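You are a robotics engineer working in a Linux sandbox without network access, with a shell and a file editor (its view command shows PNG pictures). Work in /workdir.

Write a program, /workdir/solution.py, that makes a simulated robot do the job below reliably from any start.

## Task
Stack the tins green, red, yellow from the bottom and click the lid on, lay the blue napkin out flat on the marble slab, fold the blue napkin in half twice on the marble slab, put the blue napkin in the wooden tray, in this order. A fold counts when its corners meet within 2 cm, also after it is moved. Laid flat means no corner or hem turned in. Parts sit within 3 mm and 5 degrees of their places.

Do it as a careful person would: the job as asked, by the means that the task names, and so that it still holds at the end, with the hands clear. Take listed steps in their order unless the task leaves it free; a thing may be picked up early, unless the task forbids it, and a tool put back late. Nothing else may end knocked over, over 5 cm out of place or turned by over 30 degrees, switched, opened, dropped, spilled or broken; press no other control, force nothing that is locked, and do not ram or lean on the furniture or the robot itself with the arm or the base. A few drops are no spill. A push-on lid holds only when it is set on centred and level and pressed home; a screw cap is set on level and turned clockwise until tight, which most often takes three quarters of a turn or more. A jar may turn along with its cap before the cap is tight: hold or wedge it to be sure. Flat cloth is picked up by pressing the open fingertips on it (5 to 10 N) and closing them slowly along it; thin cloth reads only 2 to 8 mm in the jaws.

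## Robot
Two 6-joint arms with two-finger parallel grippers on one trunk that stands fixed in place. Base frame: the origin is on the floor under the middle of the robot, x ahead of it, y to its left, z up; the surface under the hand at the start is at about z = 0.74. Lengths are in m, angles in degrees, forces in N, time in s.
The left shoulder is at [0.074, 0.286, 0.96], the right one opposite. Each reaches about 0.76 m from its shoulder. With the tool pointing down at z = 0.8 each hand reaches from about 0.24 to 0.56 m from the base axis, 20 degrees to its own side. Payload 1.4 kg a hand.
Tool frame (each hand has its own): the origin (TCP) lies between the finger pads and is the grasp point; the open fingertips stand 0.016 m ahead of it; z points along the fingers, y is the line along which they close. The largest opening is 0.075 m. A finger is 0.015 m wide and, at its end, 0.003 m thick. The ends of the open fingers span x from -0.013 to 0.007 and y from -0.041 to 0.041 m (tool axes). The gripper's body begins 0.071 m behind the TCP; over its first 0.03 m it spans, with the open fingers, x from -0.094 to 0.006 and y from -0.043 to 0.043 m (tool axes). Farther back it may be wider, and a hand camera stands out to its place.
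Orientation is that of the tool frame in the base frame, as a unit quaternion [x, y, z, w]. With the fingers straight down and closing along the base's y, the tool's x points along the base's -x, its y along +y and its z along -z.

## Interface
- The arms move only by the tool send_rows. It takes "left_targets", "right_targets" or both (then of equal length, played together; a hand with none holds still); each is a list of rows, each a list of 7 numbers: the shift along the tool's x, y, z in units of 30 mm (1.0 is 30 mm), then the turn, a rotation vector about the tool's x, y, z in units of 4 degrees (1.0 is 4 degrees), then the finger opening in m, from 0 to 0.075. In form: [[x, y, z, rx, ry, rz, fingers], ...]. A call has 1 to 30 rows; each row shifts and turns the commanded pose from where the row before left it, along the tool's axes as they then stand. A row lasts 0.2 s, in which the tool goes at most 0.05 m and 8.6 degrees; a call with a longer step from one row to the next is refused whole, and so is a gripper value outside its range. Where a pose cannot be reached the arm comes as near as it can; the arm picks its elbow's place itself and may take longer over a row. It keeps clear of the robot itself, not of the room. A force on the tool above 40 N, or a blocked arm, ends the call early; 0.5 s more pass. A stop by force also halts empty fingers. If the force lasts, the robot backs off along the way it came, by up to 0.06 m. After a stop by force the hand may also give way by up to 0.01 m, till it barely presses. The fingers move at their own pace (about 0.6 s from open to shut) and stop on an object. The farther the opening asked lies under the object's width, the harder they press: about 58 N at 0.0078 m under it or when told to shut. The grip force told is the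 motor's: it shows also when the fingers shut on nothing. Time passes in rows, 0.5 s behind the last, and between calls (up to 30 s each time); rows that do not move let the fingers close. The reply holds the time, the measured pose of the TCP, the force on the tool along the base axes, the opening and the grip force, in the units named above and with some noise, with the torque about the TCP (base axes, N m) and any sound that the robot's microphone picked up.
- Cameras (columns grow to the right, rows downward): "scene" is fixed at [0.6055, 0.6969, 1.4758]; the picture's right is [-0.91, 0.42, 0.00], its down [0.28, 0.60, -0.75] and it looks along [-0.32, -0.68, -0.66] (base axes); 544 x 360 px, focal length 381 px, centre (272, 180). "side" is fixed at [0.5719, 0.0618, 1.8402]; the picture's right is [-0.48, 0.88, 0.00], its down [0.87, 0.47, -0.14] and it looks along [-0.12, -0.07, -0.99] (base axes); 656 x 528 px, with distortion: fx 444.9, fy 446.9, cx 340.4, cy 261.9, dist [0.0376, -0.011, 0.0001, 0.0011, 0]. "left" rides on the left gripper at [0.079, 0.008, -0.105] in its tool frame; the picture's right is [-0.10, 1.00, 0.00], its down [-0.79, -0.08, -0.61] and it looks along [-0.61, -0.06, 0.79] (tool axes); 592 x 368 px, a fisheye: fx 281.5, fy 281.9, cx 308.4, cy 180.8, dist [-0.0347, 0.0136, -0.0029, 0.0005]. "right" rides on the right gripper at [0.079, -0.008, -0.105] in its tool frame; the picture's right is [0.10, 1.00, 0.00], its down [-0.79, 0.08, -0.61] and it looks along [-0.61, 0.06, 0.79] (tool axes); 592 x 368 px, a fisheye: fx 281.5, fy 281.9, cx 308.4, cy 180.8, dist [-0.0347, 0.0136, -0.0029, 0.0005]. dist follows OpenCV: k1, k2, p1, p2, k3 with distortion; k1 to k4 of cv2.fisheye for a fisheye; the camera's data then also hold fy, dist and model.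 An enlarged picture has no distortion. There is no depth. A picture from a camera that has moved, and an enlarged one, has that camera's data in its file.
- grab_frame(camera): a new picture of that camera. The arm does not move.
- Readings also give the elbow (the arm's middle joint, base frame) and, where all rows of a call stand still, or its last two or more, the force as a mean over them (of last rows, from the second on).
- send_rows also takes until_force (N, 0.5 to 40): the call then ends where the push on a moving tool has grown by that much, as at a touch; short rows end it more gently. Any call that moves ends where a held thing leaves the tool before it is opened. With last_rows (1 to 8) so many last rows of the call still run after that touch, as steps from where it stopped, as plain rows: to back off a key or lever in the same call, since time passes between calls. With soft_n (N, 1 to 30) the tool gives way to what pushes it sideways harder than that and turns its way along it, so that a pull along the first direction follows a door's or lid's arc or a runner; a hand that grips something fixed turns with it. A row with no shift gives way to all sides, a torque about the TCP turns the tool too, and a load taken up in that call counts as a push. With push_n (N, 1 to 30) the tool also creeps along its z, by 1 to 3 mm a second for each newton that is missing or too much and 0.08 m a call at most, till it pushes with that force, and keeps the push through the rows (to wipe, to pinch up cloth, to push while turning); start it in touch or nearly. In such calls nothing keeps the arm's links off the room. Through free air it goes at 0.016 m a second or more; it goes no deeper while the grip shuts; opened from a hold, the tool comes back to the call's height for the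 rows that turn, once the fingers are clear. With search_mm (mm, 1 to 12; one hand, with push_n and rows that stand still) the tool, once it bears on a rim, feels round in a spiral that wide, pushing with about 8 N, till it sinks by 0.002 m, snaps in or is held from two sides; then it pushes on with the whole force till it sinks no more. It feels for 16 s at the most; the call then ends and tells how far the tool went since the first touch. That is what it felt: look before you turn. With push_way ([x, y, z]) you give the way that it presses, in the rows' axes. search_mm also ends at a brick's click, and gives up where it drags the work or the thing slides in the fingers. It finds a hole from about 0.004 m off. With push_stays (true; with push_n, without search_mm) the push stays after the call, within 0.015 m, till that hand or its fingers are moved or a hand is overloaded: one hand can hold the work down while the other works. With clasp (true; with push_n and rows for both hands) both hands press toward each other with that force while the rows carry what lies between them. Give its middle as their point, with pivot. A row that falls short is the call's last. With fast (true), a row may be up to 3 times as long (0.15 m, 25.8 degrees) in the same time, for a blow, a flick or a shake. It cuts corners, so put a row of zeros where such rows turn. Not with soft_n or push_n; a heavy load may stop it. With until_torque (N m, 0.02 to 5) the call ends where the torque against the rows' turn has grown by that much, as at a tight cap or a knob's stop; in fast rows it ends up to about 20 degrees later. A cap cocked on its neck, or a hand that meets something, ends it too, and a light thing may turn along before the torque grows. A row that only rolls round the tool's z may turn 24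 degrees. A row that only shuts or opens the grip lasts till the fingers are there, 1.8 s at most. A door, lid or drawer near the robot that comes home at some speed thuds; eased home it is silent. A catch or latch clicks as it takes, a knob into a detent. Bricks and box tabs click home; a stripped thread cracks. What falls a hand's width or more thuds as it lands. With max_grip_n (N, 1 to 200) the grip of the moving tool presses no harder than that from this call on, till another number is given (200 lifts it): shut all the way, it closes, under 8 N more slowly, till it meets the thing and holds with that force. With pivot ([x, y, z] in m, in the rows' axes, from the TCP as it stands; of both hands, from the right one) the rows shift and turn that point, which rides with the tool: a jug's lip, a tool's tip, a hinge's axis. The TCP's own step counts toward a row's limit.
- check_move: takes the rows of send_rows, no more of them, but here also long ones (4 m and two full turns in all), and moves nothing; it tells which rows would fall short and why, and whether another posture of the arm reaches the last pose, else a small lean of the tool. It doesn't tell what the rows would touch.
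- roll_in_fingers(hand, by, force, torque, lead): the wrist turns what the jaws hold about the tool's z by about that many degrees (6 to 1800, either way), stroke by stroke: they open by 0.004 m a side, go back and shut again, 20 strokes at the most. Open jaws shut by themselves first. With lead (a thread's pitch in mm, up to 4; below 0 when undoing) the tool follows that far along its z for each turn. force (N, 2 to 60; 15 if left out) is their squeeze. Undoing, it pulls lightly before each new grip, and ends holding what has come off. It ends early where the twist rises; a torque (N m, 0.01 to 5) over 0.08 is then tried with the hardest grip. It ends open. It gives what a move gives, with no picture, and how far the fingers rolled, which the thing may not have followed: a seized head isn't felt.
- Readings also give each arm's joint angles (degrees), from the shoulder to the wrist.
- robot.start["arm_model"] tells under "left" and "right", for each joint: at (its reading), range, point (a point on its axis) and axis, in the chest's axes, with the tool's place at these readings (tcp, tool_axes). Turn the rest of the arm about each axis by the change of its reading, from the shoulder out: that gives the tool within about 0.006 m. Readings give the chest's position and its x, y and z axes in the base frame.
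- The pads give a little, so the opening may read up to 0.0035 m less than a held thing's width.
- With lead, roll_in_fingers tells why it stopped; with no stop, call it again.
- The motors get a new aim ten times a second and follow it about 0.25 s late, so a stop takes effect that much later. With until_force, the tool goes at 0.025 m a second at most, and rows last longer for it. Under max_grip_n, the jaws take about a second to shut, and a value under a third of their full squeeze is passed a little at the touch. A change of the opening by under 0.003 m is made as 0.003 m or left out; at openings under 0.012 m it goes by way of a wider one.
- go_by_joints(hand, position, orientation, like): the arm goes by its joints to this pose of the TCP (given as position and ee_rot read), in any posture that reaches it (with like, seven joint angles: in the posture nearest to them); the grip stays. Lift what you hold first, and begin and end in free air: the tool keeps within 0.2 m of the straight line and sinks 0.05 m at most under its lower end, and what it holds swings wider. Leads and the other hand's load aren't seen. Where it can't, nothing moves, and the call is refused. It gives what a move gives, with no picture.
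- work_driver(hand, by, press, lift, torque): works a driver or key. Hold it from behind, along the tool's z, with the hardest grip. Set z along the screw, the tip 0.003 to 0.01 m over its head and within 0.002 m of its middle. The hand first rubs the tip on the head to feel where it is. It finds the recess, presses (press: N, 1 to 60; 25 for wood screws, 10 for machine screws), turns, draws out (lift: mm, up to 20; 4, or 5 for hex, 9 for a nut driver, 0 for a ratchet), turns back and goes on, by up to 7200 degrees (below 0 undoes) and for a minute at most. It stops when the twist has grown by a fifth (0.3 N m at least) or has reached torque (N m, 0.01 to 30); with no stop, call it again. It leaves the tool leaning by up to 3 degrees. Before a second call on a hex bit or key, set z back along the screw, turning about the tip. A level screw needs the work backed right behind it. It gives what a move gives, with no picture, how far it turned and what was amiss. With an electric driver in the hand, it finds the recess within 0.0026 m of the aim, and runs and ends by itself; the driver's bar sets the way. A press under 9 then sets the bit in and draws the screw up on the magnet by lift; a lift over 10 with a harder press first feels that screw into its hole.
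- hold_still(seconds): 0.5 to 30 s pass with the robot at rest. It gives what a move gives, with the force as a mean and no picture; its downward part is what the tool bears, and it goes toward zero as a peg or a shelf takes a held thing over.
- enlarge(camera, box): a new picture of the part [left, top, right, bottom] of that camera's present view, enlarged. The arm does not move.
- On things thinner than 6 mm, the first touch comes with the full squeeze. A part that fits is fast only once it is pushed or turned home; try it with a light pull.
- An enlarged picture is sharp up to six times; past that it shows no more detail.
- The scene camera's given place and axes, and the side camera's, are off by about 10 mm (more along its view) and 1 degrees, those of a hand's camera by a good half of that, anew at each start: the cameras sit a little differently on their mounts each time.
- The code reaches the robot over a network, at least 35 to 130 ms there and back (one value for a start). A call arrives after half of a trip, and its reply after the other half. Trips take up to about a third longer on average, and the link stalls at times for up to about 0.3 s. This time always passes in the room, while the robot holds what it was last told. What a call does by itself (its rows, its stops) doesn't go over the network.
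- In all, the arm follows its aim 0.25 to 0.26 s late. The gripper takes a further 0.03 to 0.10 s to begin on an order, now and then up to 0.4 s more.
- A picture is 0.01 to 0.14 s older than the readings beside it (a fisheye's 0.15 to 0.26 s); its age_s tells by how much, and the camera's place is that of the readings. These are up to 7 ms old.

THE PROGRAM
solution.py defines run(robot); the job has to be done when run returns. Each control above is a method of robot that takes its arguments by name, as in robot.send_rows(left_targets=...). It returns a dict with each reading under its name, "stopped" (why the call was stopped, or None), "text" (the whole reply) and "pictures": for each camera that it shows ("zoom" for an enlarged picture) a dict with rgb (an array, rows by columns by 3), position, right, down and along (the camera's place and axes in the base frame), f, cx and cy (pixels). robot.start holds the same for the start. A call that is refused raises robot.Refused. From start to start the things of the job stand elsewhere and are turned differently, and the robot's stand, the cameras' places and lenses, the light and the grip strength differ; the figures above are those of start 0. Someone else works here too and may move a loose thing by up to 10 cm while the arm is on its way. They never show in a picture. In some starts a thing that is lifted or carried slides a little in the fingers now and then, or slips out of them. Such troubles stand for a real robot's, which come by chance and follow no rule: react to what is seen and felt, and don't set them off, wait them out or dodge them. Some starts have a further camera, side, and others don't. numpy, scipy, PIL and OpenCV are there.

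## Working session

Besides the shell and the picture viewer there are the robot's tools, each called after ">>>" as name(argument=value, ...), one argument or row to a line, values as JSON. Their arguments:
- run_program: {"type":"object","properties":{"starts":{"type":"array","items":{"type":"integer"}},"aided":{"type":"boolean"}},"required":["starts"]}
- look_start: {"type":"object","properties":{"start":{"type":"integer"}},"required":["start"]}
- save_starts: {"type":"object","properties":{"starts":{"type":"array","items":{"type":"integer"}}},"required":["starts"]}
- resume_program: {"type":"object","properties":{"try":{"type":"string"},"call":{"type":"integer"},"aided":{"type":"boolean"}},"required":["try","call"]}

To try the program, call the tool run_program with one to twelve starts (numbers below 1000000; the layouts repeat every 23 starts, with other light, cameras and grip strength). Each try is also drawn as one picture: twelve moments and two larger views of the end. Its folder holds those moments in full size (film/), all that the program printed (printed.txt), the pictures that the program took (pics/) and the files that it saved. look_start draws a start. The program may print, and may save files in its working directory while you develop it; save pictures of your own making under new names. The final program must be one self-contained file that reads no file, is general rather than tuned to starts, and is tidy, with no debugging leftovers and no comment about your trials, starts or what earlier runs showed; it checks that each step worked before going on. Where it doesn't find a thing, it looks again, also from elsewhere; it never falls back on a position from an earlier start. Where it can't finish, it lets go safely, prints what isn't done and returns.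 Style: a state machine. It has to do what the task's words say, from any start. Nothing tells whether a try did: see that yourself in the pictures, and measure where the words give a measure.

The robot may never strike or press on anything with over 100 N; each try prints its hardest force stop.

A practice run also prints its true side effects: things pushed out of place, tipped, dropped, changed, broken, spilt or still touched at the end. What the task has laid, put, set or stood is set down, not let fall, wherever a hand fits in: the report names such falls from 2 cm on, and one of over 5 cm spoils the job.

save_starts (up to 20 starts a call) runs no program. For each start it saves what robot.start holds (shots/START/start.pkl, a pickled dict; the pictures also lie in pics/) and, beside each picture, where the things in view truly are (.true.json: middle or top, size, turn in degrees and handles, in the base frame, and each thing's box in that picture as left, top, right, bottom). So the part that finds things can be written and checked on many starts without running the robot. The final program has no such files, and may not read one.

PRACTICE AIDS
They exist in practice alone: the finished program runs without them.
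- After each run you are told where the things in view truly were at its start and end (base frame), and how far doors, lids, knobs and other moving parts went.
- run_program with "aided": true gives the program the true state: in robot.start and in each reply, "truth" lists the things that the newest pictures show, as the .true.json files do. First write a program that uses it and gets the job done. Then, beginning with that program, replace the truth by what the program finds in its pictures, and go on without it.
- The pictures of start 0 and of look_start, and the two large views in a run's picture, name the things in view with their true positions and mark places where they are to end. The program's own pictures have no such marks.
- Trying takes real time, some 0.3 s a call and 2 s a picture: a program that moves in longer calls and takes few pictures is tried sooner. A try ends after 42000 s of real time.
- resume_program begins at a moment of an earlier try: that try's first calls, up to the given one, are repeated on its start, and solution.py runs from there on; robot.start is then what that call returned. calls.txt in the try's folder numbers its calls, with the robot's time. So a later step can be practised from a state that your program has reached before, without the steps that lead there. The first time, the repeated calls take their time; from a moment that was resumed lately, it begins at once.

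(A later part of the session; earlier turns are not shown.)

View /workdir/view/v.png

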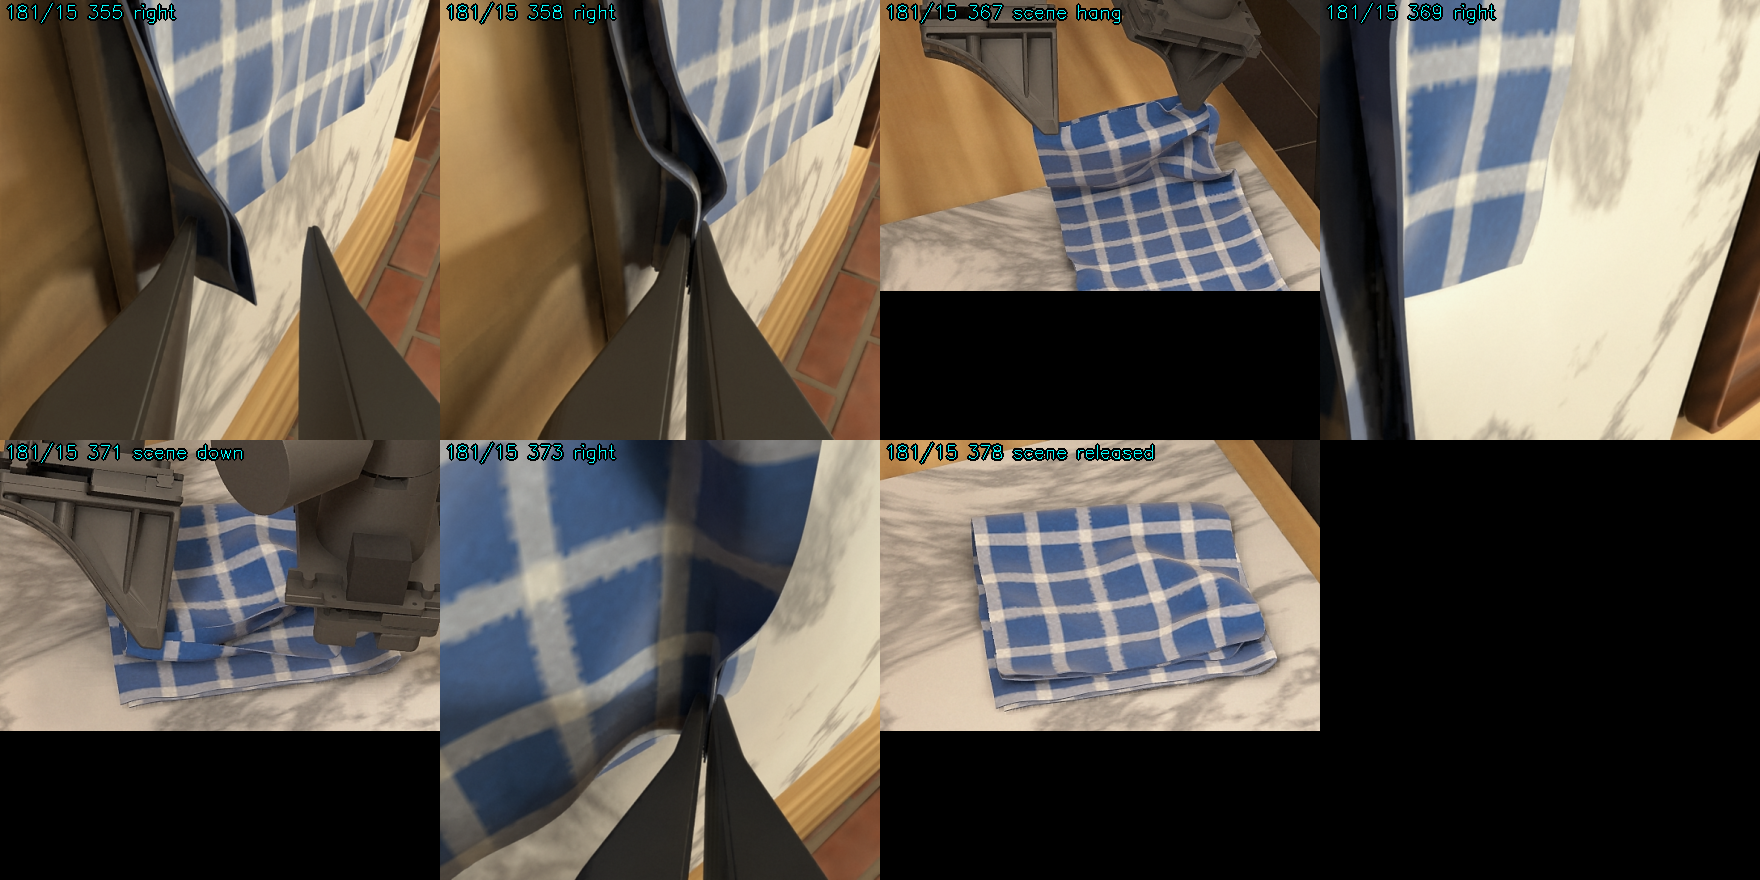

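```bash
cd /workdir && cp -r src /tmp/src_181 && cat dev/ed.py && sed -n 150,260p src/a_geometry.py && cat src/b1_view.py
```

```text
def ed(f,*pairs):
    f=f if f[0]=='/' else '/workdir/'+f; s=open(f).read()
    for a,b in zip(pairs[::2],pairs[1::2]):
        assert s.count(a)==1,(s.count(a),a)
        s=s.replace(a,b)
    open(f,'w').write(s)

def cut(f,a,b,new=''):
    f='/workdir/'+f; s=open(f).read(); i=s.index(a); j=s.index(b,i) if b else len(s); open(f,'w').write(s[:i]+new+s[j:])
    return pose(turn(axis * np.asarray(tilt)[..., None]) @ yawed(yaw) @ FINGERS_DOWN, tip)


@dataclass
class Square:
    """A level square, given by the middle of its top."""
    centre: np.ndarray
    yaw: float
    side: float

    def outward(self, index):
        return heading(self.yaw + np.asarray(index) * np.pi / 2)

    def outline(self, per_side=1):
        sides, shares = combinations(np.arange(4), np.linspace(-1, 1, per_side, endpoint=False))
        return self.centre + self.side / 2 * (self.outward(sides) + shares[:, None] * self.outward(sides + 1))

    def beyond(self, points):
        """How far points lie outside of the square, seen from above."""
        return np.abs((points - self.centre) @ self.outward([0, 1]).T).max(-1) - self.side / 2


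# ---------------------------------------------------------------- arm kinematics

class Chain:
    """One arm up to the point between its fingertips: a turret, three parallel hinges, a yaw and a roll."""

    def __init__(self, model, chest):
        used = [i for i, axis in enumerate(model["axis"]) if norm(axis) > 0.5]
        self.home = np.radians(model["at"])[used]
        self.limits = np.radians(model["range"])[used]
        self.points = apply(chest, model["point"])[used]
        self.axes = unit(np.array(model["axis"])[used] @ chest[:3, :3].T)
        tool_axes = turn(rotvec_of(np.array(model["tool_axes"]).T))
        self.tool = chest @ pose(tool_axes, model["tcp"] + TIP_AHEAD * tool_axes[:, 2])
        self.foot = self.points[0]
        along = np.linalg.lstsq(np.c_[self.axes[4], -self.axes[5]], self.points[5] - self.points[4], rcond=None)[0]
        self.points[4] = self.points[5] = self.points[5] + along[1] * self.axes[5]
        self.wrist_in_tool = apply(inverse(self.tool), self.points[5])
        outward = unit(np.cross(self.axes[1], UP))
        outward *= np.sign(outward @ (self.points[3] - self.foot))
        flat = np.c_[(self.points - self.foot) @ outward, self.points[:, 2]]
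        self.shoulder = flat[1]
        self.lengths = norm(np.diff(flat[1:5], axis=0))
        hinge, last_link = np.cross(outward, UP), unit(self.points[4] - self.points[3])
        natural = [UP, hinge, hinge, hinge, np.cross(last_link, hinge), self.tool[:3, 2]]
        self.signs = np.sign(np.sum(self.axes * natural, axis=1))
        self.zero = self.home - self.signs * self._natural_angles(self.tool)[0]

    def links(self, angles):
        """The motion of each link from its home place."""
        turns = turn(self.axes * (angles - self.home)[..., None])
        steps = pose(turns, self.points - (turns @ self.points[..., None])[..., 0])
        return np.stack(list(itertools.accumulate(np.moveaxis(steps, -3, 0), np.matmul)), axis=-3)

    def forward(self, angles):
        return self.links(angles)[..., 5, :, :] @ self.tool

    def joints(self, angles):
        """A point on each joint's axis, and the axes."""
        links = self.links(angles)
        turns = links[..., :3, :3]
        return (turns @ self.points[..., None])[..., 0] + links[..., :3, 3], (turns @ self.axes[..., None])[..., 0]

    def torques(self, angles, point, force):
        """The joint torques that exert a force at a point of the hand."""
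        points, axes = self.joints(angles)
        return np.sum(np.cross(point[..., None, :] - points, force) * axes, -1)

    def _natural_angles(self, tool):
        x_axis, z_axis = tool[..., :3, 0], tool[..., :3, 2]
        wrist = tool[..., :3, :3] @ self.wrist_in_tool + tool[..., :3, 3]
        swing = bearing(wrist - self.foot)
        outward = heading(swing)
        hinge = np.cross(outward, UP)
        pitch = np.arctan2(z_axis[..., 2], np.sum(z_axis * outward, -1))
        yaw = np.arcsin(np.clip(np.sum(z_axis * hinge, -1), -1, 1))
        yaw_axis = unit(np.cross(z_axis, hinge))
        roll = np.arctan2(np.sum(np.cross(yaw_axis, x_axis) * z_axis, -1), np.sum(yaw_axis * x_axis, -1))
        upper, fore, last = self.lengths
        reach = norm((wrist - self.foot)[..., :2]) - last * np.cos(pitch) - self.shoulder[0]
        rise = wrist[..., 2] - last * np.sin(pitch) - self.shoulder[1]
        cosine = (reach ** 2 + rise ** 2 - upper ** 2 - fore ** 2) / (2 * upper * fore)
        bend = -np.arccos(np.clip(cosine, -1, 1))
        lift = np.arctan2(rise, reach) - np.arctan2(fore * np.sin(bend), upper + fore * np.cos(bend))
        return np.stack([swing, lift, bend, wrap(pitch - lift - bend), yaw, roll], -1), cosine

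    def solve(self, tool):
        """Joint angles for tool poses, and the degrees left to the nearest limit or to a straight elbow."""
        natural, cosine = self._natural_angles(tool)
        angles = self.zero + self.signs * natural
        room = np.minimum(angles - self.limits[:, 0], self.limits[:, 1] - angles).min(-1)
        elbow_room = -natural[..., 2] - np.radians(12) - 3 * np.maximum(cosine - 1, 0)
        return angles, np.degrees(np.minimum(room, elbow_room))


# ---------------------------------------------------------------- pictures

class View:
    """A picture with its lens and the pose from which it was taken."""

    def __init__(self, picture, balance=(1, 1, 1)):
        self.rgb = np.asarray(picture["rgb"] * np.asarray(balance), np.float32)
        self.glare = 240 * balance[0]
        self.size = np.array(self.rgb.shape[1::-1])
        self.focal = np.array([picture["f"], picture.get("fy", picture["f"])])
        self.centre = np.array([picture["cx"], picture["cy"]]) - 0.5
        self.fisheye = [*picture["dist"][::-1], 1] if picture.get("model") == "fisheye" else None
        axes = np.c_[picture["right"], picture["down"], picture["along"]]
        self.frame = pose(turn(rotvec_of(axes)), picture["position"])
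        self.free = np.ones(self.rgb.shape[:2], np.uint8)

    @property
    def eye(self):
        return self.frame[:3, 3]

    def pixels(self, local):
        if self.fisheye is None:
            return local[..., :2] / np.maximum(local[..., 2:], 1e-3) * self.focal + self.centre
        angle = np.arctan2(norm(local[..., :2]), local[..., 2])
        bent = angle * np.polyval(self.fisheye, angle ** 2)
        return unit(local[..., :2]) * bent[..., None] * self.focal + self.centre

    def project(self, points):
        return self.pixels(apply(inverse(self.frame), points))

    def rays(self, pixels):
        """Directions in the camera's axes."""
        plane = (np.asarray(pixels, float) - self.centre) / self.focal
        if self.fisheye is None:
            return unit(at_height(plane, 1.0))
        angles = np.linspace(0, 1.5, 400)
        angle = np.interp(norm(plane), angles * np.polyval(self.fisheye, angles ** 2), angles)
        return at_height(unit(plane) * np.sin(angle)[..., None], np.cos(angle))

    def read(self, pixels, image=None):
        image = self.rgb if image is None else image
        places = np.clip(pixels, -9, 3e4).astype(np.float32).reshape(-1, pixels.shape[-2], 2)
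        return cv2.remap(image, places, None, cv2.INTER_LINEAR).reshape(pixels.shape[:-1] + image.shape[2:])

    def sample(self, points, image=None):
        return self.read(self.project(points), image)

    def shows(self, points):
        return self.sample(points, self.free) > 0

    def cover(self, points):
        """Marks what lies behind the convex body with these corners as hidden."""
        local = apply(inverse(self.frame), points)
        local = local[local[:, 2] > 0.01]
        if len(local) > 2:
            cv2.fillConvexPoly(self.free, cv2.convexHull(self.pixels(local).round().astype(np.int32)), 0)


class Plan:
    """A square grid on a level plane, for looking at pictures from above."""

    def __init__(self, centre, reach, cell):
        self.cell = cell
        self.origin = np.asarray(centre) - [reach, reach, 0]
        count = int(round(2 * reach / cell)) + 1
        self.points = self.place(np.dstack(np.meshgrid(np.arange(count), np.arange(count))))

    def place(self, cells):
        return self.origin + level(np.asarray(cells) * self.cell)

    def cells(self, points):
        return (points - self.origin)[..., :2] / self.cell

    def best(self, score):
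        return self.points[np.unravel_index(np.argmax(score), score.shape)]


def peak_offset(before, peak, after):
    """Where the parabola through three samples has its top, from the middle one."""
    return 0.5 * (before - after) / np.minimum(before - 2 * peak + after, -1e-9)


# ---------------------------------------------------------------- the slab and the fingertips

def looks_like_marble(rgb):
    red, green, blue = np.moveaxis(rgb, -1, 0)
    return (blue > 0.64 * red) & (blue < 1.1 * red) & (green > 105) & (green > 0.8 * red)


def looks_like_wood(rgb):
    red, green, blue = np.moveaxis(rgb, -1, 0)
    return (blue < 0.62 * red) & (red > 70) & (green > 0.58 * red) & (green < 0.95 * red)


def best_square(plan, votes, side):
    """The square with most votes inside and fewest around it, after its score (1 at best)."""
    best = (-np.inf, None)
    for yaw in np.radians(np.arange(-45, 45, 3)):
        patch = Plan(np.zeros(3), round(0.9 * side / plan.cell) * plan.cell, plan.cell)
        beyond = Square(np.zeros(3), yaw, side).beyond(patch.points)
        inside, around = beyond < 0, (beyond >= 0) & (beyond < 0.08 * side)
        score = cv2.filter2D(votes, -1, (inside / inside.sum() - around / around.sum()) / 2)
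        if score.max() > best[0]:
            best = (score.max(), Square(plan.best(score), yaw, side))
    return best


def find_slab(view):
    """The slab's rough place in a view, and how well a marble square on wood fits there."""
    plan = Plan([0.45, 0.0, TABLE_HEIGHT + SLAB_THICKNESS], 0.8, 0.008)
    rgb = view.sample(plan.points)
    return best_square(plan, (looks_like_marble(rgb) * 1.0 - looks_like_wood(rgb)) * view.shows(plan.points), SLAB_SIDE)


def slab_edges(view, slab, doubt):
    """Rays to the slab's top edges, sought within doubt (radians): rows of side number and direction."""
    found = [np.zeros((0, 4))]
    steps = np.arange(-2 * int(doubt * view.focal[0]) - 36, 2 * int(doubt * view.focal[0]) + 37) / 2
    for side in range(4):
        out, along = slab.outward([side, side + 1])
        edge = slab.centre + slab.side * (out / 2 + np.linspace(-0.475, 0.475, 50)[:, None] * along)
        start = view.project(edge)
        across = unit(view.project(edge + 0.002 * along) - start)[:, ::-1] * [1, -1]
        across *= np.sign(np.sum(across * (view.project(edge + 0.002 * out) - start), 1))[:, None]
        scan = start[:, None] + across[:, None] * steps[:, None]
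        rgb = view.read(scan)
        smooth = ndimage.uniform_filter1d(rgb, 8, axis=1)
        fall = -ndimage.gaussian_filter1d(rgb[..., 2], 1.6, axis=1, order=1)
        likely = ((fall > 4) & (fall > np.roll(fall, 1, 1)) & (fall >= np.roll(fall, -1, 1))
                  & np.roll(looks_like_marble(smooth), 8, 1) & np.roll(looks_like_wood(smooth), -26, 1)
                  & (ndimage.minimum_filter1d(view.read(scan, view.free), 25, axis=1) > 0))
        likely[:, :30] = likely[:, -30:] = False
        rows = np.flatnonzero(likely.any(1))
        if len(rows) < 8:
            continue
        at = np.argmax(fall * likely, 1)[rows]
        offset = steps[at] + peak_offset(fall[rows, at - 1], fall[rows, at], fall[rows, at + 1]) / 2
        rays = view.rays(start[rows] + across[rows] * offset[:, None])
        first, second = np.triu_indices(len(rays), 4)
        in_line = np.abs(unit(np.cross(rays[first], rays[second])) @ rays.T) < 0.0015
        rays = rays[in_line[in_line.sum(1).argmax()]]
        if len(rays) >= 8:
            found.append(np.c_[np.full(len(rays), side), rays])
    return np.concatenate(found)


def edge_misfit(frame, edges, slab):
    """The angles by which edge rays from a camera pose miss the slab's edges, in units of their noise."""
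    out, along = slab.outward(edges[:, 0]), slab.outward(edges[:, 0] + 1)
    normals = unit(np.cross(slab.centre + slab.side / 2 * out - frame[:3, 3], along))
    return np.sum(normals * (edges[:, 1:] @ frame[:3, :3].T), 1) / 0.002


def white_balance(views, slab):
    """Gains for the colour channels that give the marble its usual tint."""
    rgb = np.array([view.sample(Plan(slab.centre, 0.12, 0.01).points) for view in views])
    rgb = rgb[looks_like_marble(rgb) & (rgb.max(-1) < 245)]
    return MARBLE_TINT / np.median(rgb / rgb[:, 1:2], axis=0)


def find_fingertips(view, expected):
    """Rays to the two dark fingertips seen against the slab near the expected pixels, or None."""
    grey = cv2.GaussianBlur(view.rgb.mean(2), (0, 0), 1.0)
    reach = int(0.16 * view.focal[0])
    tips = []
    for column, row in expected.round().astype(int):
        left, top = max(column - reach, 0), max(row - reach, 0)
        patch = grey[top:row + reach, left:column + reach]
        bright, dark = np.percentile(patch, [70, 1])
        if dark > 0.6 * bright:
            return None
        labels, _ = ndimage.label(patch < (bright + dark) / 2)
        rows, columns = np.nonzero(labels == np.bincount(labels[-1], labels[-1] > 0).argmax())
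        if rows.min() < 3:
            return None
        end = rows <= rows.min() + 0.008 * view.focal[0]
        tips.append([left + columns[end].mean(), top + rows.min() - 0.5])
    return view.rays(tips)
```

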